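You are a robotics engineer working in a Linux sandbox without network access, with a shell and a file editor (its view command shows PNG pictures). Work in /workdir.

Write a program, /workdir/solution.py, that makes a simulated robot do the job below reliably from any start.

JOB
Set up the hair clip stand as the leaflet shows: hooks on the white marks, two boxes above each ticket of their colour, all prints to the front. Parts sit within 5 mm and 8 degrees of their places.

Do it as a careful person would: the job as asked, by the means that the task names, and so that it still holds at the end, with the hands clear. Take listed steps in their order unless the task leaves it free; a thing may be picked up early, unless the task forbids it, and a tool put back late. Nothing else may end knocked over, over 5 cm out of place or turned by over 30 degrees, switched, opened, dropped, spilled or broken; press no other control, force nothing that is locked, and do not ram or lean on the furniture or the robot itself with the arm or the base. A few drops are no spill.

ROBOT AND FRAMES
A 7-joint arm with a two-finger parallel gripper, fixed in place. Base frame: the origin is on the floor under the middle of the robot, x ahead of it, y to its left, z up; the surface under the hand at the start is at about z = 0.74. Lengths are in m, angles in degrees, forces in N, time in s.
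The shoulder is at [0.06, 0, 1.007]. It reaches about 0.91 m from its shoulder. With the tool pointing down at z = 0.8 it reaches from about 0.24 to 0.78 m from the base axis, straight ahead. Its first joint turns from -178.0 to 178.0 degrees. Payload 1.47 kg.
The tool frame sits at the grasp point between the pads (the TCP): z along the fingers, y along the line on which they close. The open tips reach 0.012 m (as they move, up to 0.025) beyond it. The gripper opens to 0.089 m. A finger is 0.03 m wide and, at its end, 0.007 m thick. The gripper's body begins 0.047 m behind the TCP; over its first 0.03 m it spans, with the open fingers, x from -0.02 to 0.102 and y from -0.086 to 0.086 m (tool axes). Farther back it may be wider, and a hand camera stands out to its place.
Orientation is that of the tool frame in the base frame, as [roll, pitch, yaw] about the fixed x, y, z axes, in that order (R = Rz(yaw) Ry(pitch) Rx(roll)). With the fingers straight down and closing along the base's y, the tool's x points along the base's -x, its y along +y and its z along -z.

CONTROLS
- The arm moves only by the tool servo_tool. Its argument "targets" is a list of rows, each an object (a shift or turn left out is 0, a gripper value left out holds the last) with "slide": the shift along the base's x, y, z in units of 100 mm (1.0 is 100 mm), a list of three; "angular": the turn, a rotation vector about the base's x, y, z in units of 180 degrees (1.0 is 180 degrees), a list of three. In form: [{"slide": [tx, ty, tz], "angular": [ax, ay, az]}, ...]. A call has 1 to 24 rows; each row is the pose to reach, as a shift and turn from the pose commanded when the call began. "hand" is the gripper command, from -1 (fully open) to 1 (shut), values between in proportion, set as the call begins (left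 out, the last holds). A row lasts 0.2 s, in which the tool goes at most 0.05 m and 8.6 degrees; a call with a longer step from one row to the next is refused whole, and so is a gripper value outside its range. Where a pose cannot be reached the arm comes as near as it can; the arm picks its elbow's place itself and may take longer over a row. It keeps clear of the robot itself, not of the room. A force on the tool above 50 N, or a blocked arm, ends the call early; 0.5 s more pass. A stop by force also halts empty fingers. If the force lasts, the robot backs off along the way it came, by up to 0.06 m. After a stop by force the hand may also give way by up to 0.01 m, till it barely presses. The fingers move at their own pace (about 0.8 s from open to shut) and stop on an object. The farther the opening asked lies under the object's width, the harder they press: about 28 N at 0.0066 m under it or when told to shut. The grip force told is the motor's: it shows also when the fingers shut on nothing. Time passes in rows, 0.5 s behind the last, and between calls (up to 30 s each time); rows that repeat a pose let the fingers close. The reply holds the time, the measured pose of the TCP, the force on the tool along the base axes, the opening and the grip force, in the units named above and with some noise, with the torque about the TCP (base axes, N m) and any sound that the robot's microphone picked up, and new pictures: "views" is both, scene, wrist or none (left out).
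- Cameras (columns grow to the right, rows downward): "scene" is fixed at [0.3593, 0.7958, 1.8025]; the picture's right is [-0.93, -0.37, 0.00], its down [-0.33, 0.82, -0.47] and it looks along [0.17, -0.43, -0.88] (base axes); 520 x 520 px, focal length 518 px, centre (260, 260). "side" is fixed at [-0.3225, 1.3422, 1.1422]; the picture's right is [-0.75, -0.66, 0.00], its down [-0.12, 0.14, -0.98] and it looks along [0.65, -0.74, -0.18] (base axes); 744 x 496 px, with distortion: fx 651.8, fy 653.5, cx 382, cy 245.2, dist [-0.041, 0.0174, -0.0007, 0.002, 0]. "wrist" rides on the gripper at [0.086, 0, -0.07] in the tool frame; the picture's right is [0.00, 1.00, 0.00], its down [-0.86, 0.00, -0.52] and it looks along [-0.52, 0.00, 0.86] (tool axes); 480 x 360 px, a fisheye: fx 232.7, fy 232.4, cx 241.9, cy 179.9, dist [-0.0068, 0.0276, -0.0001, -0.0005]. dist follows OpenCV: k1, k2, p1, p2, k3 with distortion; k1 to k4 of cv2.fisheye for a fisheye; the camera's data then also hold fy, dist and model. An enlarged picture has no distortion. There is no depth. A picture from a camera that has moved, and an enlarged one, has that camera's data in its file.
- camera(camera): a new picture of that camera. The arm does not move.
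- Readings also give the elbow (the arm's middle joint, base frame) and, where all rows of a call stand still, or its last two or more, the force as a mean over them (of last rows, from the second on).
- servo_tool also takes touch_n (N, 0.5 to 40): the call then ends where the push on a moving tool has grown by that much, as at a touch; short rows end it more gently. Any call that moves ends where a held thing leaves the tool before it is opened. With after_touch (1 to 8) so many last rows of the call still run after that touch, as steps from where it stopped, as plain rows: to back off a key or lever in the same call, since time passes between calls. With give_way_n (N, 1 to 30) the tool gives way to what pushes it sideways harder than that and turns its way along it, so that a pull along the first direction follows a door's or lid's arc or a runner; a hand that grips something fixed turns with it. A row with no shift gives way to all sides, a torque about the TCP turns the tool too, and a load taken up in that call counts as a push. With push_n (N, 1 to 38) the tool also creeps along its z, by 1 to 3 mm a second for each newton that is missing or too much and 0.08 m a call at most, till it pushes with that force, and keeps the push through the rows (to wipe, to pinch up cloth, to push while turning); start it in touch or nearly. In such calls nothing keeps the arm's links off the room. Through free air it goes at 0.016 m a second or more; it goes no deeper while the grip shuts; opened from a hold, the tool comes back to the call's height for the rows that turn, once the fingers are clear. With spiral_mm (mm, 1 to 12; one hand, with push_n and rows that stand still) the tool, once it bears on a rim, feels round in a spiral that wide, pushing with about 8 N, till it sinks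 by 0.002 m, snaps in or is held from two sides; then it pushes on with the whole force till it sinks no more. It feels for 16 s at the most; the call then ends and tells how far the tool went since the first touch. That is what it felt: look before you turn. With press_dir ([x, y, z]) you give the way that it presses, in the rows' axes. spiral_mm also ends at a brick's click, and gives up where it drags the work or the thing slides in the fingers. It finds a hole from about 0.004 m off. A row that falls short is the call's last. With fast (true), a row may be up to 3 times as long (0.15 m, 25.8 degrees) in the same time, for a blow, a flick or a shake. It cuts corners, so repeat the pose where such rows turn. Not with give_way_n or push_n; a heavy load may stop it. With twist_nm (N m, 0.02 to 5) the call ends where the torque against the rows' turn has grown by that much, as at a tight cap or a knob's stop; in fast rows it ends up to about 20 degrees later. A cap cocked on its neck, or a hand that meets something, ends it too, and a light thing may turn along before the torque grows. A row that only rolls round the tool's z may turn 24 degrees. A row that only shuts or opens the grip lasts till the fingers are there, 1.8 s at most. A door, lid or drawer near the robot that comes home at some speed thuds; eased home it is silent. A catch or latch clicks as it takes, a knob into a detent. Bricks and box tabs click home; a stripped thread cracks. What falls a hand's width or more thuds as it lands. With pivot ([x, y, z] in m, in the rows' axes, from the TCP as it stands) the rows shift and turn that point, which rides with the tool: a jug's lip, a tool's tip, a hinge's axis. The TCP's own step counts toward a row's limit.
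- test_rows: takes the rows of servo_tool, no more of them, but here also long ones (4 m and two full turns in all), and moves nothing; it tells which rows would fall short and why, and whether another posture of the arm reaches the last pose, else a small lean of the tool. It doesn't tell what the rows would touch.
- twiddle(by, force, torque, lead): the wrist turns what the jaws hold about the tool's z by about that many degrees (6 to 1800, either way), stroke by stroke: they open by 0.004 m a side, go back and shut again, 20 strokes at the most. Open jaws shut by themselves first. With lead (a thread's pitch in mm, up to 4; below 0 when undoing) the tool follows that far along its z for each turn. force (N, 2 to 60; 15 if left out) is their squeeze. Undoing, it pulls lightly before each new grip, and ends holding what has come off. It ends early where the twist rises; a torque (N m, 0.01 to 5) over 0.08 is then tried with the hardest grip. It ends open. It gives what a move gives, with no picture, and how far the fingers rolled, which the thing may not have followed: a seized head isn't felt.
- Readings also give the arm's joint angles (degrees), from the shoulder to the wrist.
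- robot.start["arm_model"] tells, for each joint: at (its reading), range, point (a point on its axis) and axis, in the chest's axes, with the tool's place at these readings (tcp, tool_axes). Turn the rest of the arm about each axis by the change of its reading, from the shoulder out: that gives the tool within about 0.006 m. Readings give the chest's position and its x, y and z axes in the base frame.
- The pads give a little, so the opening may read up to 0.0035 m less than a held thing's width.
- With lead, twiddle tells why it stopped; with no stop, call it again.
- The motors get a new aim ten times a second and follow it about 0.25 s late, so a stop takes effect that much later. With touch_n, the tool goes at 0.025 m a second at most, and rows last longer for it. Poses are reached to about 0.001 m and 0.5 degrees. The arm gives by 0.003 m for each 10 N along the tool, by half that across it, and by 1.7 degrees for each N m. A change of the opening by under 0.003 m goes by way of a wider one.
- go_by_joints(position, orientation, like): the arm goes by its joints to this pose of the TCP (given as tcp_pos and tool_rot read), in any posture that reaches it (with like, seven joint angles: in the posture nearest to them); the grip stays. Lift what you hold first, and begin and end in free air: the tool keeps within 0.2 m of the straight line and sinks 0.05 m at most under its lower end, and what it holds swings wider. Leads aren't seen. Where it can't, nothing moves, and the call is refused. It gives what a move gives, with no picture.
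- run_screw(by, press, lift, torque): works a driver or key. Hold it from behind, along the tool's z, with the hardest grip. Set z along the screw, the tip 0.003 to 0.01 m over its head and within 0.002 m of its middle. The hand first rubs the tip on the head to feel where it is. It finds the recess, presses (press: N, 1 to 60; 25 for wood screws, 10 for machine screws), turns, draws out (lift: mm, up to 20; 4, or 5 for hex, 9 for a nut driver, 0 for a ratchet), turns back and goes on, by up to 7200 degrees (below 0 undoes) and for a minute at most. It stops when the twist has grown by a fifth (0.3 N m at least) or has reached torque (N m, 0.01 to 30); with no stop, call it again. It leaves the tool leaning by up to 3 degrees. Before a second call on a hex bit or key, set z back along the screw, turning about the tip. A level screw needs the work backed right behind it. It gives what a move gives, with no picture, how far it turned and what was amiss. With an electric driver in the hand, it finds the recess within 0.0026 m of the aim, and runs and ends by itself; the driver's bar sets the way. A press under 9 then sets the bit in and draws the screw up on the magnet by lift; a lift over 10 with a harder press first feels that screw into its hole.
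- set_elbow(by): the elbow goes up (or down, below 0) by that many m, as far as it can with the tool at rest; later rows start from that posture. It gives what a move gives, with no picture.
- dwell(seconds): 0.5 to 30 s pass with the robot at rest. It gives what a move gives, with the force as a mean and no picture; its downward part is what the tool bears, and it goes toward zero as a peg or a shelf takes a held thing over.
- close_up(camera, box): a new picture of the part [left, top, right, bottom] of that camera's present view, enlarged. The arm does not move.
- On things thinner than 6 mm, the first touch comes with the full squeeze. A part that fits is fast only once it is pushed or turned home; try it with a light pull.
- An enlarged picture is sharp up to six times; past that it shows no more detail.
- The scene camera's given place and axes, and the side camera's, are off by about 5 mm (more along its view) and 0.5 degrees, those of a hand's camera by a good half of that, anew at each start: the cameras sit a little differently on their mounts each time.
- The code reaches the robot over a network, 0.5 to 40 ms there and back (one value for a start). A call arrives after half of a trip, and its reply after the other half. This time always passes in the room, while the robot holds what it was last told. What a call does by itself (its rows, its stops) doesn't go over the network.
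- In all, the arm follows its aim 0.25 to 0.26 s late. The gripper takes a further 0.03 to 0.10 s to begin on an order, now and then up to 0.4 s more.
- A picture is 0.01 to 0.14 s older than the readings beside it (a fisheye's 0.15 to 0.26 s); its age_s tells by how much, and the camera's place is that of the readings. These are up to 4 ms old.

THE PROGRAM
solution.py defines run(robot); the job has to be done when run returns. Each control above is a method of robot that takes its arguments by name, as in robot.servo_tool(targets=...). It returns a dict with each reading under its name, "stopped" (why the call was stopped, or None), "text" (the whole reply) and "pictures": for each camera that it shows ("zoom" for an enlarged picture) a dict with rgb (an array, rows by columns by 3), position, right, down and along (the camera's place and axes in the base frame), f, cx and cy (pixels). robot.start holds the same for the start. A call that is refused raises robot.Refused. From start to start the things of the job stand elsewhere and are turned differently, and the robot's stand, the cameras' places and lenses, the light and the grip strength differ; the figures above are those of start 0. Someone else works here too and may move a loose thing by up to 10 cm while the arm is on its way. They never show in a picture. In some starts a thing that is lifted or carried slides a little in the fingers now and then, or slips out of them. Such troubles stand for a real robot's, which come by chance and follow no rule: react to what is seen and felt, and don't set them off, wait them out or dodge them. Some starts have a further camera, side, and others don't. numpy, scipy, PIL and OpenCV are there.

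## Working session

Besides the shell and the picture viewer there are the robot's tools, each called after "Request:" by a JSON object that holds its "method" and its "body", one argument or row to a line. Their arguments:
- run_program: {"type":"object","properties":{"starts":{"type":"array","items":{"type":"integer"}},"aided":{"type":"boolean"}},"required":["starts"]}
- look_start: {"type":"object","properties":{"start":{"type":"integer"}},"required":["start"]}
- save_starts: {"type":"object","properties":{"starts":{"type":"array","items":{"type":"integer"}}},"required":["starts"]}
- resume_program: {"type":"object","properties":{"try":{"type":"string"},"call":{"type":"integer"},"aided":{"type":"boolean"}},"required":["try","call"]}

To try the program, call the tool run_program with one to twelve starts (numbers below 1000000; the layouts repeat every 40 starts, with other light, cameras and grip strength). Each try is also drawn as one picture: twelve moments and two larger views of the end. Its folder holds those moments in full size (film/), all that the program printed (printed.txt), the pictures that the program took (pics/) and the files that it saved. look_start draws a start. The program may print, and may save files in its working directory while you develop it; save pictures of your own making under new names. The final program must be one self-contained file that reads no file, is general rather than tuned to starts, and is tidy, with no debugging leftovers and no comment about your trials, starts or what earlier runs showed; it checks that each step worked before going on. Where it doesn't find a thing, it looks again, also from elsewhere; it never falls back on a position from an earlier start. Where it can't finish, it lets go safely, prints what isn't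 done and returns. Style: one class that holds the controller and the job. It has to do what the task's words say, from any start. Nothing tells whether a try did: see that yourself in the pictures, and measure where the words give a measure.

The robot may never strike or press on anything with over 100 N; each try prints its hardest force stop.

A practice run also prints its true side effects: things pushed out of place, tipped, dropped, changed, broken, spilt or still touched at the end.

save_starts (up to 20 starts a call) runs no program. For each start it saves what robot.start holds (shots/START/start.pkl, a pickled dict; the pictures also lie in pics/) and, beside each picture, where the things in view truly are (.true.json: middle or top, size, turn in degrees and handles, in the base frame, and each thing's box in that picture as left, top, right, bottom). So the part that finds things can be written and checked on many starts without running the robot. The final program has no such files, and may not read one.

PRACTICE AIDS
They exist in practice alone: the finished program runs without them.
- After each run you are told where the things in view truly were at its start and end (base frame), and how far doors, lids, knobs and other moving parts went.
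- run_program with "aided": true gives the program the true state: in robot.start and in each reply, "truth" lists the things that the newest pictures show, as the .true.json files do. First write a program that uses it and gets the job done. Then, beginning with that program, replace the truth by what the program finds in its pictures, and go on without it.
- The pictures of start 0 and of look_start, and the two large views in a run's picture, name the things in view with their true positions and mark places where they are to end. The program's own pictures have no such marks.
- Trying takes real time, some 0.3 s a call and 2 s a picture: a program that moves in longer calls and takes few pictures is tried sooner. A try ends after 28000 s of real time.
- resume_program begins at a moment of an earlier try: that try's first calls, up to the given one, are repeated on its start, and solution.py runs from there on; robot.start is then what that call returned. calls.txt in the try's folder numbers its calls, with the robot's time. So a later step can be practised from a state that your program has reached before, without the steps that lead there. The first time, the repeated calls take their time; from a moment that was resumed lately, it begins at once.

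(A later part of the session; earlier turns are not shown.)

View /workdir/v/a.png

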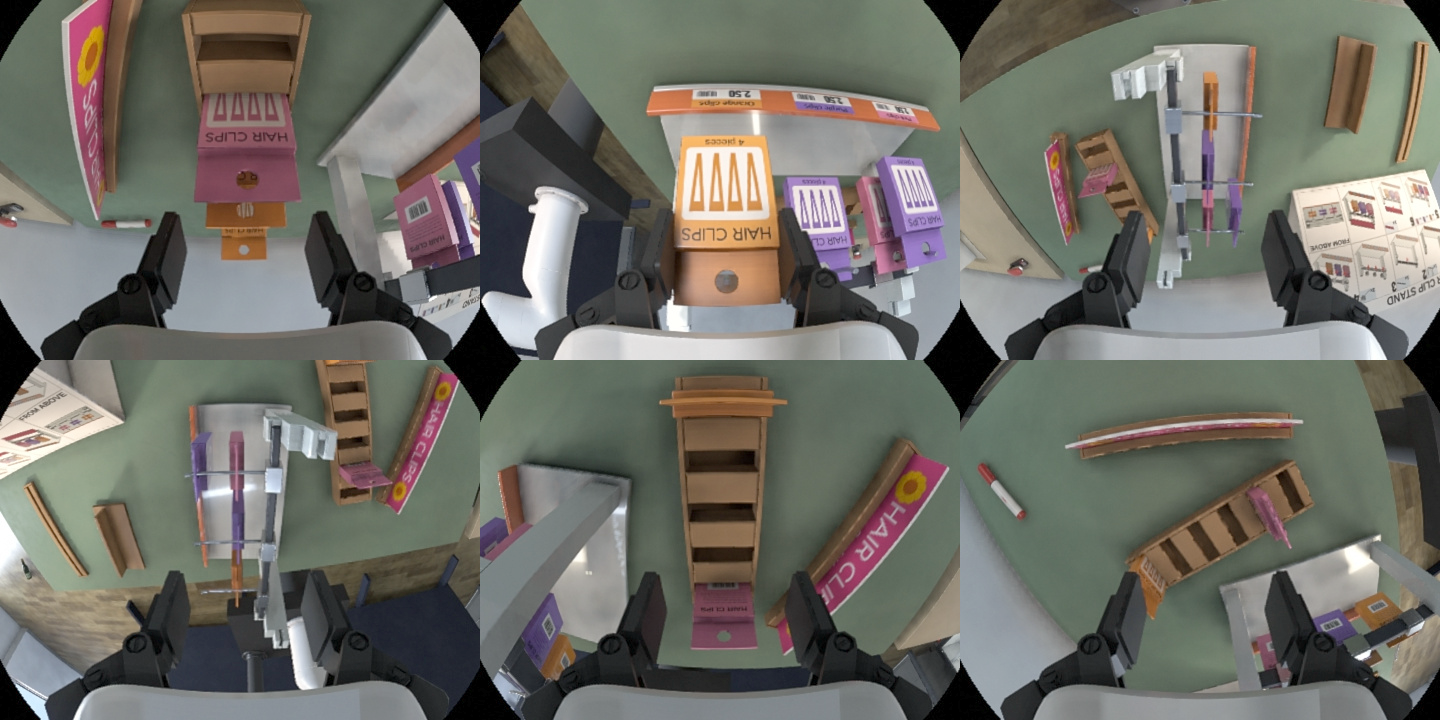

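```bash
cd /workdir; ls; wc -l src/*.py dev/*.py; cat build.sh
```

```text
__pycache__
build.sh
dev
layouts.py
pics
runs
shots
solution.py
src
start0
v
   194 src/a_geometry.py
   111 src/b_shapes.py
    43 src/c_vision.py
   114 src/d_fit.py
   189 src/e_find.py
    91 src/f_grips.py
   626 src/g_job.py
    62 dev/base.py
    49 dev/data.py
     3 dev/env.py
    28 dev/geo.py
    19 dev/kin.py
    19 dev/m_hook.py
    24 dev/m_hook2.py
    18 dev/m_stand.py
    14 dev/m_stand2.py
   108 dev/meas.py
    14 dev/mont.py
    93 dev/overlay.py
    46 dev/shapefit.py
    16 dev/x_calib.py
  1881 total
#!/bin/bash
cd /workdir
if [ "$1" = final ]; then cat src/[a-y]_*.py src/z_run.py > solution.py
else cat src/[a-y]_*.py dev/overlay.py $1 > solution.py
 sed -i "s/^def say(\*a): .*/OUT=open('trace.txt','w')\ndef say(*a): print(f'[{Dev.now:.0f}]',*a,file=OUT,flush=True)/" solution.py
fi
python3 -c "import time;t=time.time();exec(open('solution.py').read());print('load',round(time.time()-t,1))"; rm -rf ov trace.txt
```

```bash
cd /workdir; cat src/a_geometry.py src/b_shapes.py
```

```text
"""Sets up the hair clip stand: bar, hooks, two rows of boxes, header sign.

Lengths are in mm and angles in degrees; a pose is a 4 x 4 matrix in the base frame.
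Parts are found by their colours in views from above, measured by fitting their edges in
the hand camera's pictures, and looked at again before each grasp and after each release.
"""
import itertools
from types import SimpleNamespace as Record

import cv2
import numpy as np
from scipy.spatial.transform import Rotation

TABLE_Z = 740.0


# ---------------------------------------------------------------- geometry

def shift(x=0.0, y=0.0, z=0.0):
    pose = np.eye(4)
    pose[:3, 3] = x, y, z
    return pose


def turn(axis, degrees):
    pose = np.eye(4)
    pose[:3, :3] = Rotation.from_euler(axis, degrees, degrees=True).as_matrix()
    return pose


def from_step(step):
    """The pose for a shift (mm) and a rotation vector (radians)."""
    pose = shift(*step[:3])
    pose[:3, :3] = Rotation.from_rotvec(step[3:]).as_matrix()
    return pose


def to_step(pose):
    return np.r_[pose[:3, 3], Rotation.from_matrix(pose[:3, :3]).as_rotvec()]


def invert(pose):
    return np.linalg.inv(pose)


def apply(pose, points):
    return np.asarray(points, float) @ pose[:3, :3].T + pose[:3, 3]


def unit(vectors):
    return vectors / np.maximum(np.linalg.norm(vectors, axis=-1, keepdims=True), 1e-9)


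def difference(a, b):
    """How far apart two poses are: (mm, degrees)."""
    step = to_step(invert(a) @ b)
    return np.linalg.norm(step[:3]), np.degrees(np.linalg.norm(step[3:]))


def blend(a, b, share):
    return a @ from_step(share * to_step(invert(a) @ b))


def block(x0, x1, y0, y1, z0, z1):
    """A cuboid as its low and its high corner."""
    return np.sort(np.array([[x0, y0, z0], [x1, y1, z1]], float), axis=0)


def solids(pose, blocks):
    """Cuboids set at a pose, as the poses of their middles and their half sizes."""
    blocks = np.asarray(blocks)
    middles = np.tile(np.eye(4), (len(blocks), 1, 1))
    middles[:, :3, 3] = blocks.mean(1)
    return pose[..., None, :, :] @ middles, (blocks[:, 1] - blocks[:, 0]) / 2


def distance_to(points, obstacles):
    """Distances of points (..., 3) to each obstacle (..., obstacles)."""
    poses, halves = obstacles
    local = (points @ np.concatenate(poses[:, :3, :3], axis=1)).reshape(points.shape[:-1] + (-1, 3))
    local -= np.einsum('oji,oj->oi', poses[:, :3, :3], poses[:, :3, 3])
    return np.linalg.norm(np.maximum(np.abs(local) - halves, 0), axis=-1)


def clearance(poses, blocks, obstacles, enough=40.0):
    """For each pose, the least gap between the blocks set there and the obstacles."""
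    middles, halves = solids(np.asarray(poses), blocks)
    near = distance_to(middles[..., :3, 3], obstacles) - np.linalg.norm(halves, axis=1)[:, None] < enough
    which, own, other = np.nonzero(near)
    a, b, half_a, half_b = middles[which, own], obstacles[0][other], halves[own], obstacles[1][other]
    rot = a[:, :3, :3].transpose(0, 2, 1) @ b[:, :3, :3]
    off = np.einsum('nji,nj->ni', a[:, :3, :3], b[:, :3, 3] - a[:, :3, 3])
    size = np.abs(rot)
    gap = np.maximum((np.abs(off) - half_a - np.einsum('nij,nj->ni', size, half_b)).max(1),
                     (np.abs(np.einsum('nji,nj->ni', rot, off)) - half_b
                      - np.einsum('nji,nj->ni', size, half_a)).max(1))
    for i, j in itertools.product(range(3), repeat=2):
        i1, i2, j1, j2 = (i + 1) % 3, (i + 2) % 3, (j + 1) % 3, (j + 2) % 3
        length = np.hypot(rot[:, i1, j], rot[:, i2, j])
        apart = (np.abs(off[:, i2] * rot[:, i1, j] - off[:, i1] * rot[:, i2, j])
                 - half_a[:, i1] * size[:, i2, j] - half_a[:, i2] * size[:, i1, j]
                 - half_b[:, j1] * size[:, i, j2] - half_b[:, j2] * size[:, i, j1])
        gap = np.where(length > 0.05, np.maximum(gap, apart / np.maximum(length, 0.05)), gap)
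    least = np.full(len(middles), enough)
    np.minimum.at(least, which, gap)
    return least


def hidden(points, eye, blocks):
    """Which points have one of the blocks between them and the eye."""
    ray = eye - points
    ray = np.where(np.abs(ray) < 1e-6, 1e-6, ray)[:, None]
    low = (blocks[:, 0] + 0.2 - points[:, None]) / ray
    high = (blocks[:, 1] - 0.2 - points[:, None]) / ray
    enter, leave = np.minimum(low, high).max(2), np.maximum(low, high).min(2)
    return ((enter < leave) & (leave > 0) & (enter < 1)).any(1)


# ---------------------------------------------------------------- arm

def read_arm(start):
    """The arm's joint axes and tool at the start readings, in the base frame."""
    model, chest, tool = start['arm_model'], np.eye(4), np.eye(4)
    chest[:3, :3], chest[:3, 3] = np.transpose(start['chest axes']), np.multiply(start['chest position'], 1000)
    tool[:3, :3] = Rotation.from_matrix(np.transpose(model['tool_axes'])).as_matrix()
    tool[:3, 3] = np.multiply(model['tcp'], 1000)
    points = apply(chest, np.multiply(model['point'], 1000))
    return Record(at=np.array(model['at']), limits=np.array(model['range']), points=points, shoulder=points[0],
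                  axes=unit(np.array(model['axis']) @ chest[:3, :3].T), tool=chest @ tool)


def forward(arm, joints):
    """Tool poses, joint places and joint axes for rows of joint angles."""
    frame = np.tile(np.eye(4), (len(joints), 1, 1))
    points, axes = [], []
    for point, axis, angle in zip(arm.points, arm.axes, np.radians(joints - arm.at).T[..., None, None]):
        points.append(frame[:, :3, :3] @ point + frame[:, :3, 3])
        axes.append(frame[:, :3, :3] @ axis)
        spin = np.zeros((4, 4))
        spin[:3, :3] = np.cross(np.eye(3), axis)
        spin[:3, 3] = -spin[:3, :3] @ point
        frame = frame @ (np.eye(4) + np.sin(angle) * spin + (1 - np.cos(angle)) * (spin @ spin))
    return frame @ arm.tool, np.stack(points, 1), np.stack(axes, 1)


def inverse(arm, poses, joints):
    """Joint angles for the poses, from a guess whose third joint is kept, and their strain.

    The strain grows near joint limits and the stretched arm, and is infinite out of reach.
    """
    joints, free = np.array(joints, float), [0, 1, 3, 4, 5, 6]
    for _ in range(25):
        tool, points, axes = forward(arm, joints)
        spin = Rotation.from_matrix(poses[:, :3, :3] @ tool[:, :3, :3].transpose(0, 2, 1)).as_rotvec()
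        error = np.hstack([(poses[:, :3, 3] - tool[:, :3, 3]) / 300, spin])
        if np.abs(error).max() < 1e-4:
            break
        rates = np.concatenate([np.cross(axes, tool[:, None, :3, 3] - points) / 300, axes], axis=2)[:, free]
        step = np.linalg.solve(rates @ rates.transpose(0, 2, 1) + 1e-3 * np.eye(6), rates @ error[..., None])[..., 0]
        joints[:, free] += np.degrees(step / np.maximum(1, np.abs(step).max(1, keepdims=True) / 0.5))
        joints[:, 3] = np.maximum(joints[:, 3], 28)
        joints[:, [0, 4, 6]] = (joints[:, [0, 4, 6]] + 180) % 360 - 180
    room = np.minimum(joints - arm.limits[:, 0], arm.limits[:, 1] - joints).min(1)
    strain = (np.maximum(0, 25 - room) / 8 + np.maximum(0, 50 - joints[:, 3]) / 6 + np.abs(joints[:, 2]) / 60
              + np.maximum(0, 25 - joints[:, 5]) / 20 + np.maximum(0, np.abs(joints[:, 4]) - 60) / 30)
    return joints, np.where((np.abs(error).max(1) < 1e-3) & (room > 4), strain, np.inf)


def postures(arm, poses, swings=(0, -40, 40, -80, 80)):
    """For each pose, the easiest posture among several swings of the elbow, and its strain."""
    poses = np.asarray(poses)
    wrist = poses[:, :3, 3] - 150 * poses[:, :3, 2] - arm.shoulder
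    heading = np.degrees(np.arctan2(wrist[:, 1], wrist[:, 0]))
    best, least = np.zeros((len(poses), 7)), np.full(len(poses), np.inf)
    for swing in swings:
        todo = np.nonzero((least > 0.2 + abs(swing) / 60) & (np.linalg.norm(wrist, axis=1) < 760))[0]
        if len(todo):
            guess = np.tile([0.0, 10, swing, 100, 0, 70, 0], (len(todo), 1))
            guess[:, 0] = heading[todo] - 0.7 * swing
            guess[:, 6] = heading[todo] - np.degrees(np.arctan2(-poses[todo, 0, 1], poses[todo, 1, 1])) - 180
            joints, strain = inverse(arm, poses[todo], guess)
            better = strain < least[todo]
            best[todo[better]], least[todo[better]] = joints[better], strain[better]
    return best, least


def arm_clearance(arm, joints, obstacles):
    """The least gap between the arm's links and the obstacles, for rows of joint angles."""
    _, points, _ = forward(arm, joints)
    elbow, wrist, flange = points[:, 3], points[:, 5], points[:, 6]
    spine = np.stack([elbow + share * (wrist - elbow) for share in (0, 0.25, 0.5, 0.75, 1)] + [flange], 1)
    return distance_to(spine, obstacles).min((1, 2)) - 70


# ---------------------------------------------------------------- shapes

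def fingertip(opening):
    """How far the fingertips reach beyond the TCP."""
    return np.sqrt(55 ** 2 - (opening / 2 - 9) ** 2) - 30


def hand_blocks(opening):
    """The gripper and its camera, in the tool frame."""
    pad, tip = opening / 2, fingertip(opening)
    blocks = [block(-22, 22, -56, 56, -77, -47), block(-40, 40, -56, 56, -175, -77),
              block(-58, -25, -25, 25, -130, -75), block(68, 104, -17, 17, -98, -48),
              block(40, 85, -10, 10, -150, -88)]
    for side in (-1, 1):
        blocks += [block(-15, 15, side * pad, side * (pad + 7), tip - 10, tip),
                   block(-16, 16, side * pad, side * (pad + 14), tip - 37, tip - 10),
                   block(-18, 18, side * pad, side * (pad + 28), tip - 53, tip - 37),
                   block(-14, 14, side * pad, side * (pad + 42), -95, tip - 53)]
    return np.array(blocks)


def inside(points, blocks, margin=0.0):
    """For each point and block, whether the point lies in the block."""
    return ((points[:, None] > blocks[:, 0] - margin) & (points[:, None] < blocks[:, 1] + margin)).all(2)


def make_shape(painted, mirror=(), lines=(), rods=(), unseen=()):
    """A part's model: coloured blocks, and points along the edges that a picture can show.

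    mirror lists blocks that are there on both sides of x = 0, rods are (from, to, radius),
    and unseen blocks count for collisions only.
    """
    painted = list(painted) + [(colour, np.sort(b * [side, 1, 1], axis=0)) for colour, b in mirror for side in (-1, 1)]
    blocks = np.array([b for _, b in painted])
    segments = [(a, b, 0, False) for a, b in lines]
    segments += [(a, b, side * radius, False) for a, b, radius in rods for side in (-1, 1)]
    for corners in blocks:
        corners = np.array(list(itertools.product(*corners.T)))
        segments += [(corners[i], corners[i | bit], 0, True) for i in range(8) for bit in (1, 2, 4) if not i & bit]
    edges = []
    for a, b, radius, of_block in segments:
        span = np.subtract(b, a, dtype=float)
        count = int(np.ceil(1.5 * np.sqrt(np.linalg.norm(span))))
        points = a + (np.arange(count)[:, None] + 0.5) / count * span
        if of_block:
            across = 0.3 * np.eye(3)[span == 0]
            filled = sum(inside(points + np.dot(signs, across), blocks).any(1).astype(int)
                         for signs in itertools.product((-1, 1), repeat=2))
            points = points[(filled % 2 == 1) & (np.linalg.norm(span) > 2.5)]
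        edges += [np.r_[point, unit(span), radius] for point in points]
    edges, body = np.array(edges), np.array(list(blocks) + list(unseen))
    middle = (edges[:, :3].min(0) + edges[:, :3].max(0)) / 2
    return Record(blocks=blocks, colours=[colour for colour, _ in painted], body=body, rods=rods,
                  middle=middle, points=edges[:, :3], tangents=edges[:, 3:6], radii=edges[:, 6])


def ring(radius, y, z):
    points = [(radius * np.cos(a), y, z + radius * np.sin(a)) for a in np.linspace(0, 2 * np.pi, 17)]
    return list(zip(points, points[1:]))


def band(x):
    corners = [(x, -4, -11), (x, -4, 11), (x, 4, 11), (x, 4, -11)]
    return list(zip(corners, corners[1:] + corners[:1]))


NUMBERS = itertools.count()
MARKS = (-85.0, 0.0, 85.0)
ROD = np.array([(0, -8, -22.8), (0, -78.2, -13.8), (0, -88.8, -9.5)])
HOLE_Z = 88.2

# Every part's front is its -y side. The bar's origin is its middle, a hook's the top of
# its clip, and every other part's the middle of its foot.
SHAPES = {
    'stand': make_shape(
        [('white', block(-150, 150, -70, 75, 0, 10)), ('red', block(-150, 150, -75, -70, 0, 35.7))],
        mirror=[('white', b) for b in (
            block(122.5, 143.2, 34.8, 65.7, 10, 200), block(122.5, 143.2, 46.2, 52.6, 200, 219.5),
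            block(122.5, 143.2, 57.8, 65.7, 200, 219.5), block(136.6, 143.2, 52.6, 57.8, 200, 219.5),
            block(122.5, 143.2, 20.4, 34.8, 142.3, 150), block(122.5, 143.2, 20.4, 25.8, 150, 168),
            block(136.6, 143.2, 25.8, 34.8, 150, 168))]),
    'bar': make_shape(
        [('white', block(-4, 4, -4, 4, -11, 11))],
        mirror=[('black', block(4, 81, -4, 4, -11, 11)), ('white', block(81, 89, -4, 4, -11, 11)),
                ('black', block(89, 135, -4, 4, -11, 11))],
        lines=[line for x in MARKS for side in (-4, 4) for line in band(x + side)]),
    'hook': make_shape(
        [('white', block(-13, 13, -7.8, 7.8, -4, 0)), (None, block(-13, 13, -7.8, -4.2, -28.2, -4)),
         (None, block(-13, 13, 4.2, 7.8, -26.2, -4))],
        rods=[(a, b, 1.75) for a, b in zip(ROD, ROD[1:])],
        unseen=[block(-2, 2, -28, -8, -24, -18), block(-2, 2, -60, -28, -21.5, -14), block(-2, 2, -90, -60, -17.5, -8.5)]),
    'box': make_shape([('own', block(-28, 28, -8, 8, 0, 72)), ('own', block(-28, 28, -1, 1, 72, 100.8))],
                      lines=ring(6.1, -1, HOLE_Z) + ring(6.1, 1, HOLE_Z)),
    'sign': make_shape([('sign', block(-135, 135, -2, 2, 0, 62))]),
    'bar holder': make_shape([('brown', block(-141, 141, -18.5, 18.5, 0, 10))]),
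    'hook holder': make_shape([('brown', block(-85, 85, -50, 30, 0, 8)), (None, block(-85, 85, -4, 4, 8, 45))]),
    'carton': make_shape([('brown', block(-33.5, 33.5, -133, 133, 0, 32))]),
    'sign holder': make_shape([('brown', block(-141, 141, -16.5, 16.5, 0, 20))]),
    'leaflet': make_shape([('white', block(-220, 220, -15, 15, 0, 4))],
                          unseen=[block(-230, 230, 21 * k - 22, 150, 0, 47 * (k + 1)) for k in range(6)]),
}


def new_part(kind, pose, colour=None):
    return Record(number=next(NUMBERS), kind=kind, shape=SHAPES[kind], pose=pose, colour=colour, mounted=False)


def middle_of(part):
    return apply(part.pose, part.shape.middle)
```

```bash
cd /workdir; cat src/c_vision.py src/d_fit.py src/e_find.py
```

```text
# ---------------------------------------------------------------- pictures

def read_view(picture):
    """A picture with its camera's given pose and lens."""
    given = shift(*np.multiply(picture['position'], 1000))
    axes = np.transpose([picture['right'], picture['down'], picture['along']])
    given[:3, :3] = Rotation.from_matrix(axes).as_matrix()
    return Record(rgb=picture['rgb'], given=given, camera=given,
                  focal=np.array([picture['f'], picture.get('fy', picture['f'])]),
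                  centre=np.array([picture['cx'], picture['cy']]) - 0.5,
                  fisheye=picture['dist'] if picture.get('model') == 'fisheye' else None)


def to_pixels(view, local):
    """Pixels of points given in the camera's axes."""
    if view.fisheye is None:
        return local[..., :2] / np.maximum(local[..., 2:], 1e-3) * view.focal + view.centre
    radius = np.maximum(np.hypot(local[..., :1], local[..., 1:2]), 1e-6)
    angle = np.minimum(np.arctan2(radius, local[..., 2:]), 1.5)
    bent = angle * np.polyval(np.r_[view.fisheye[::-1], 1], angle ** 2)
    return local[..., :2] * bent / radius * view.focal + view.centre


def project(view, points):
    return to_pixels(view, apply(invert(view.camera), points))


def sample(image, pixels):
    """An image's values at a grid of pixels; zero outside it."""
    return cv2.remap(image, pixels.astype(np.float32), None, cv2.INTER_LINEAR)


def large_patches(mask, least_area):
    _, labels, stats, _ = cv2.connectedComponentsWithStats(mask.astype(np.uint8))
    return mask & (stats[labels, cv2.CC_STAT_AREA] > least_area)


def table_pixels(rgb):
    """The large green patches of a picture."""
    red, green, blue = np.log(cv2.GaussianBlur(rgb, (0, 0), 2).astype(np.float32) + 6).transpose(2, 0, 1)
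    return large_patches((2 * green - red - blue > 0.2) & (green > red - 0.03), 0.015 * red.size)


# ---------------------------------------------------------------- measuring by edges

def in_picture(view, points):
    """Which points the view shows, unless a part hides them: in the frame and clear of the hand."""
    pixels, size = project(view, points), np.array(view.rgb.shape[1::-1])
    local, tool = apply(invert(view.camera), points), invert(view.tool)
    hand = hand_blocks(view.opening)[np.r_[0, 5:13]] + np.array([[-2.5], [2.5]])
    return ((pixels > 4).all(1) & (pixels < size - 5).all(1) & (unit(local)[:, 2] > 0.52)
            & ~hidden(apply(tool, points), apply(tool, view.camera[:3, 3]), hand))


def in_sight(view, points, parts):
    """Which points the view shows, with these parts in the way."""
    seen = in_picture(view, points)
    for part in parts:
        back = invert(part.pose)
        seen[seen] = ~hidden(apply(back, points[seen]), apply(back, view.camera[:3, 3]), part.shape.blocks)
    return seen


def outline(view, part):
    """A part's edge points and their directions in the base frame, as the view sees them."""
    points, tangents = apply(part.pose, part.shape.points), part.shape.tangents @ part.pose[:3, :3].T
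    return points + unit(np.cross(tangents, points - view.camera[:3, 3])) * part.shape.radii[:, None], tangents


def nearest_edges(view, pixels, normals, reach):
    """Offsets along the normals to the likeliest edges within reach, and their contrasts."""
    if not hasattr(view, 'smooth'):
        view.smooth = cv2.GaussianBlur(np.sqrt(view.rgb.astype(np.float32) + 4), (0, 0), 0.7)
    offsets = np.arange(-np.ceil(reach) - 1, np.ceil(reach) + 1.1, 0.5)
    along = normals[:, ::-1] * [-1, 1]
    profile = sum(sample(view.smooth, (pixels + side * along)[:, None] + offsets[:, None] * normals[:, None])
                  for side in (-1.5, 0, 1.5)) / 3
    slope, offsets = np.linalg.norm(profile[:, 2:] - profile[:, :-2], axis=2), offsets[2:-2]
    before, here, after = slope[:, :-2], slope[:, 1:-1], slope[:, 2:]
    merit = ((here >= before) & (here > after)) * np.sqrt(here) * np.exp(-(offsets / reach) ** 2)
    best = np.arange(len(pixels)), merit.argmax(1)
    bend = np.minimum(before[best] - 2 * here[best] + after[best], -1e-6)
    between = np.clip(0.25 * (before[best] - after[best]) / bend, -0.25, 0.25)
    return offsets[best[1]] + between, here[best] * (merit[best] > 0)


def match_edges(view, part, seen, reach):
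    """Matches the seen edge points to the picture, searching `reach` mm to each side."""
    points, tangents = (array[seen] for array in outline(view, part))
    local = apply(invert(view.camera), points)
    pixels = to_pixels(view, local)
    rates = np.stack([to_pixels(view, local + 0.1 * axis) - pixels for axis in np.eye(3)], 2) / 0.1
    along = np.einsum('nij,nj->ni', rates, tangents @ view.camera[:3, :3])
    normals = unit(along)[:, ::-1] * [-1, 1]
    rates = np.einsum('ni,nij->nj', normals, rates)
    scale = np.linalg.norm(rates, axis=1)
    offsets, contrast = nearest_edges(view, pixels, normals, np.clip(reach * np.median(scale), 2, 25))
    keep = np.linalg.norm(along, axis=1) > 0.25 * scale
    return Record(points=points[keep], local=local[keep], rates=rates[keep], scale=scale[keep],
                  offsets=offsets[keep], contrast=contrast[keep])


def fit_edges(parts, views, slack, others=(), axes=np.eye(3), mount_slack=None, reaches=(5, 4, 3, 2, 1.5, 1, 1)):
    """Moves the parts till their edges lie on the pictures' edges.

    slack tells how far off a part may be along and about the axes (mm, degrees). With
    mount_slack, the camera's place on the hand is fitted too and its change is returned.
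    Each part gets `support`, the share of its visible edges found, and `seen`, their number.
    """
    to_radians = np.r_[1, 1, 1, np.radians([1, 1, 1])]
    spread = np.r_[np.tile(slack * to_radians, len(parts)), (mount_slack or [1e-6] * 6) * to_radians]
    total, mount, seen = np.zeros(len(spread)), np.eye(4), {}
    for number, reach in enumerate(reaches):
        rows, offsets, weights, widths = [], [], [], []
        for (i, part), (j, view) in itertools.product(enumerate(parts), enumerate(views)):
            if number % 3 == 0:
                seen[i, j] = in_sight(view, outline(view, part)[0], [*parts, *others])
            if seen[i, j].sum() < 3:
                continue
            match = match_edges(view, part, seen[i, j], reach)
            pull, row = match.rates @ view.camera[:3, :3].T, np.zeros((len(match.offsets), len(spread)))
            row[:, 6 * i:6 * i + 6] = np.hstack([pull @ axes, np.cross(match.points - middle_of(part), pull) @ axes])
            row[:, -6:] = -np.hstack([match.rates, np.cross(match.local, match.rates)])
            rows.append(row)
            offsets.append(match.offsets)
            weights.append(np.clip(match.contrast / 0.4, 0, 1) * (match.contrast > 0.08))
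            widths.append(np.maximum(0.6, 0.25 * reach * match.scale))
        if not rows:
            break
        rows, offsets, weights, widths = map(np.concatenate, (rows, offsets, weights, widths))
        step = np.zeros(len(spread))
        for softening in (3, 2, 1, 1):
            weighted = rows.T * (0.3 * weights / (widths ** 2 + ((offsets - rows @ step) / softening) ** 2))
            step = np.linalg.solve(weighted @ rows + np.diag(spread ** -2), weighted @ offsets - total / spread ** 2)
        total += step
        for part, own in zip(parts, step.reshape(-1, 6)):
            middle = middle_of(part)
            part.pose = shift(*middle) @ from_step(np.r_[axes @ own[:3], axes @ own[3:]]) @ shift(*-middle) @ part.pose
        mount = mount @ from_step(step[-6:])
        for view in views:
            view.camera = view.camera @ from_step(step[-6:])
    for part in parts:
        part.support, part.seen = edge_support(part, views, [*parts, *others])
    return mount


def edge_support(part, views, parts):
    """The share of a part's visible edges that the pictures show in place, and their number."""
    found = []
    for view in views:
        seen = in_sight(view, outline(view, part)[0], parts)
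        if seen.sum() >= 3:
            match = match_edges(view, part, seen, 1)
            found += list((match.contrast > 0.12) & (np.abs(match.offsets) < np.maximum(0.9, 0.5 * match.scale)))
    return (np.mean(found) if found else 0.0), len(found)


# ---------------------------------------------------------------- finding by colours

# Each colour as log(red / green), log(blue / green) and log(brightness), against the table's.
PALETTE = [('table', 0.02, 0.0, -0.1), ('white', 0.17, 0.17, 0.45), ('black', 0.1, 0.17, -1.2),
           ('brown', 0.45, -0.17, -0.35), ('red', 0.66, -0.08, 0.1), ('orange', 0.7, -0.48, 0.0),
           ('purple', 0.45, 0.66, -0.1), ('pink', 0.76, 0.4, 0.1), ('magenta', 1.15, 0.6, -0.2)]
BOX_COLOURS = ('pink', 'purple', 'orange')


def colour_maps(rgb, usual_table):
    """For each colour, how well each pixel matches it (0 to 1), judged against the table nearby."""
    logs = np.log(cv2.GaussianBlur(rgb, (0, 0), 0.7).astype(np.float32) + 4)
    table = table_pixels(rgb)
    typical = np.median(logs[table], axis=0) if table.mean() > 0.03 else np.log(np.float32(usual_table) + 4)
    weight = cv2.erode(table.astype(np.float32), np.ones((7, 7)))[..., None]
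    nearby = cv2.blur(cv2.blur(np.dstack([(logs - typical) * weight, weight]), (71, 71)), (71, 71))
    logs = logs - typical - nearby[..., :3] / (nearby[..., 3:] + 0.05)
    red, blue, light = logs[..., 0] - logs[..., 1], logs[..., 2] - logs[..., 1], logs.mean(2)
    misses = np.array([np.sqrt((red - r) ** 2 + (blue - b) ** 2 + 0.06 * (light - l) ** 2) for _, r, b, l in PALETTE])
    shares = np.exp((misses.min(0) - misses) / 0.04)
    maps = dict(zip([name for name, *_ in PALETTE], shares / shares.sum(0)))
    maps['sign'] = maps['magenta'] + maps['pink'] + maps['red'] + 0.8 * maps['white']
    return maps


def open_pixels(view, covered=()):
    """1 where the view shows the room, 0 on the hand, on the covered parts and off the lens."""
    rows, columns = np.indices(view.rgb.shape[:2])
    mask = np.ones(rows.shape, np.float32)
    if view.fisheye is not None:
        mask[np.hypot(columns - view.centre[0], rows - view.centre[1]) > 1.04 * view.focal[0]] = 0
    grid = np.array(list(itertools.product(np.linspace(0, 1, 5), repeat=3)))
    bodies = [(view.tool, hand_blocks(view.opening)[np.r_[0, 5:13]])] + [(p.pose, p.shape.blocks) for p in covered]
    for pose, blocks in bodies:
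        for low, high in blocks:
            local = apply(invert(view.camera) @ pose, low - 2 + grid * (high - low + 4))
            if (local[:, 2] > 5).any():
                pixels = np.clip(to_pixels(view, local[local[:, 2] > 5]), -5000, 5000).astype(np.int32)
                cv2.fillConvexPoly(mask, cv2.convexHull(pixels), 0)
    return mask


def colour_template(shape, rest, colour, gap):
    """Pairs of points just in and just out of a resting part, on a few levels: (point, (colour, within))."""
    random = np.random.default_rng(0)
    pieces = [(own, random.uniform(low, high, (800, 3))) for (low, high), own in zip(shape.blocks, shape.colours) if own]
    pieces += [('white', a + random.uniform(size=(800, 1)) * (b - a)) for a, b, _ in shape.rods]
    pieces = [(colour if own == 'own' else own, apply(rest, points)) for own, points in pieces]
    heights = np.concatenate([points[:, 2] for _, points in pieces])
    top, spacing = heights.max() - 1, max(3, np.ptp(heights) / 8)
    widths = np.array([np.linalg.norm(np.ptp(points[:, :2], axis=0)) for _, points in pieces])
    template, solid = [], shape.body if shape.rods else shape.blocks
    for (own, points), width in zip(pieces, widths):
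        points[:, 2] = np.maximum(top - np.round((top - points[:, 2]) / spacing) * spacing, heights.min() + 3)
        around = points + unit(random.normal(size=points.shape) * [1, 1, 0]) * random.uniform(gap, 3 * gap, (800, 1))
        valid = (inside(apply(invert(rest), points), solid, 1.5).any(1)
                 & ~inside(apply(invert(rest), around), solid, gap).any(1))
        for i in np.nonzero(valid)[0][:round(90 * width / widths.sum())]:
            template += [(points[i], (own, True)), (around[i], (own, False))]
    return template


def colour_evidence(views, grid, keys):
    """For each (colour, within), how well the grid's points fit being in or out of such a thing.

    A point through which any view shows bare table is empty.
    """
    pixels = [project(view, grid) for view in views]
    visible = np.array([sample(view.open, at) for view, at in zip(views, pixels)])

    def shown(colour):
        return visible * np.array([sample(view.colours[colour], at) for view, at in zip(views, pixels)])

    empty, count = shown('table').max(0), np.maximum(visible.sum(0), 1)
    return {(colour, within): shown(colour).sum(0) / count - 0.5 * empty if within
            else 0.5 * empty - (shown(colour) + 1 - visible).min(0) for colour, within in keys}


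def colour_search(views, template, centre, radius, step, yaws, count, allowed):
    """The best few (score, pose) for a template, turned and set at allowed places about the centre."""
    points = np.array([point for point, _ in template])
    half, rim = int(radius / step), int(np.hypot(points[:, 0], points[:, 1]).max() / step) + 2
    size, ticks = 2 * half + 1, np.arange(-half - rim, half + rim + 1) * step
    grid = np.dstack(np.meshgrid(centre[0] + ticks, centre[1] + ticks, [0], indexing='ij'))
    evidence = {z: colour_evidence(views, grid + [0, 0, z], {key for point, key in template if point[2] == z})
                for z in np.unique(points[:, 2])}
    layers = [evidence[point[2]][key] for point, key in template]
    places = grid[rim:-rim, rim:-rim]
    scores = np.tile(np.where(allowed(places + [0, 0, TABLE_Z]), 0, -9).astype(np.float32), (len(yaws), 1, 1))
    for score, yaw in zip(scores, yaws):
        cells = np.round(apply(turn('z', yaw), points)[:, :2] / step).astype(int) + rim
        for (i, j), layer in zip(cells, layers):
            cv2.scaleAdd(layer[i:i + size, j:j + size], 2 / len(layers), score, score)
    found = []
    for _ in range(count):
        k, i, j = np.unravel_index(scores.argmax(), scores.shape)
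        found.append((scores[k, i, j], shift(*places[i, j]) @ turn('z', yaws[k])))
        alike, span = np.abs((yaws - yaws[k] + 180) % 360 - 180) < 30, int(24 / step)
        scores[alike, max(0, i - span):i + span + 1, max(0, j - span):j + span + 1] = -9
    return found


def candidates(views, kind, colour, rest, centre, radius, allowed, count):
    """Likely places of a part that rests in the given way, each with its colour `score`."""
    shape, step = SHAPES[kind], min(radius / 60 + 1, 4 if kind == 'hook' else 8)
    rest = shift(*-apply(rest, shape.middle)[:2], TABLE_Z) @ rest
    coarse, fine = (colour_template(shape, rest, colour, gap) for gap in (max(4, step), 4))
    parts = []
    for score, pose in colour_search(views, coarse, centre, radius, step, np.arange(0, 360, 4), count, allowed):
        if score > 0.1:
            yaws = np.degrees(np.arctan2(pose[1, 0], pose[0, 0])) + np.arange(-8, 8.1, 1)
            (score, pose), = colour_search(views, fine, pose[:2, 3], 14, 2, yaws, 1, allowed)
            parts.append(new_part(kind, pose @ rest, colour))
            parts[-1].score = score
    return parts


def bare_table(views):
    """Points at which the views show nothing but the table top, and the free radius about each."""
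    ticks = np.arange(-1200, 1201, 10.0)
    grid = np.dstack(np.meshgrid(ticks, ticks, [TABLE_Z], indexing='ij'))
    green = colour_evidence(views, grid, [('table', True)])['table', True] > 0.3
    green = large_patches(cv2.erode(green.astype(np.uint8), np.ones((3, 3))) > 0, 100)
    return grid[green], 10 * cv2.distanceTransform(green.astype(np.uint8), cv2.DIST_L2, 5)[green]


def on_table(points, corners, margin):
    """Which points lie over the table, at least the margin in from its edge."""
    inward = unit(np.roll(corners, -1, axis=0) - corners)[:, ::-1] * [-1, 1]
    return (points[..., :2] @ inward.T - (corners * inward).sum(1) > margin).all(-1)


def bodies_of(parts):
    """The parts' collision blocks as obstacles."""
    return tuple(map(np.concatenate, zip(*[solids(part.pose, part.shape.body) for part in parts])))


def colour_share(views, part, points, colours, parts):
    """The share of these colours on points of a part's face, and how many of the points are seen."""
    points, shares = apply(part.pose, points), []
    for view in views:
        seen = in_sight(view, points, parts) & (np.abs(unit(view.camera[:3, 3] - points) @ part.pose[:3, 1]) > 0.25)
        if seen.any():
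            pixels = project(view, points[seen])[None]
            shares += list(sum(sample(view.colours[colour], pixels)[0] for colour in colours))
    return (np.mean(shares) if shares else 0.0), len(shares)


def patch(x0, x1, y, z0, z1):
    return np.array(list(itertools.product(np.linspace(x0, x1, 17), [y], np.linspace(z0, z1, 7))))


def print_evidence(views, part, parts):
    """Above zero where the views show a part's print on the front of its model, below where on the back.

    A box has a white window on its front only, and the sign is white on its back only.
    """
    half, depth, low, high, limit, sense = (21, 8.3, 39, 56, 0.3, 1) if part.kind == 'box' else (120, 2.3, 25, 58, 0.6, -1)
    evidence = 0.0
    for side in (-1, 1):
        white, seen = colour_share(views, part, patch(-half, half, side * depth, low, high), ('white', 'table'), parts)
        evidence -= side * sense * (white - limit) * min(1, seen / 100)
    return evidence


def apart(a, b):
    return np.linalg.norm(middle_of(a) - middle_of(b)) > 22


HOLDERS = {'bar': 'bar holder', 'hook': 'hook holder', 'box': 'carton', 'sign': 'sign holder'}
STOCK = {kind: [(holder, None, 1), (kind, None, 3 if kind == 'hook' else 1)] for kind, holder in HOLDERS.items()}
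STOCK['box'][1:] = [('box', colour, 2) for colour in BOX_COLOURS]

# How parts stand, in or beside their holders, and how they lie when they have fallen.
RESTS = {'bar': [shift(z=13)], 'box': [shift(z=4)], 'sign': [shift(z=4)],
         'hook': [shift(z=z) @ turn('x', tilt) for z, tilt in ((49, 0), (38, 17), (29, 12), (29, -5))]}
FALLEN = {'bar': [shift(z=4) @ turn('x', 90)], 'box': [shift(z=8) @ turn('x', 90)],
          'sign': [shift(z=2) @ turn('x', 90)],
          'hook': [shift(z=14) @ turn('x', 8) @ turn('y', side) for side in (90, -90)]}
SET_DOWN = {'bar': [shift(z=11)], 'box': [np.eye(4)], 'sign': [], 'hook': [shift(z=29) @ turn('x', 12)]}

# How far off a part may be, along and about three axes.
LEVEL = [5, 5, 0.3, 0.1, 0.1, 3]
STANDING = [5, 5, 1.5, 0.2, 0.2, 3]
LOOSE = [4, 4, 4, 6, 6, 4]
MOUNTED = [3, 3, 2, 3, 2, 2]
WIDE_REACHES = (12, 9, 7, 5, 3, 2, 1.5, 1, 1)
```

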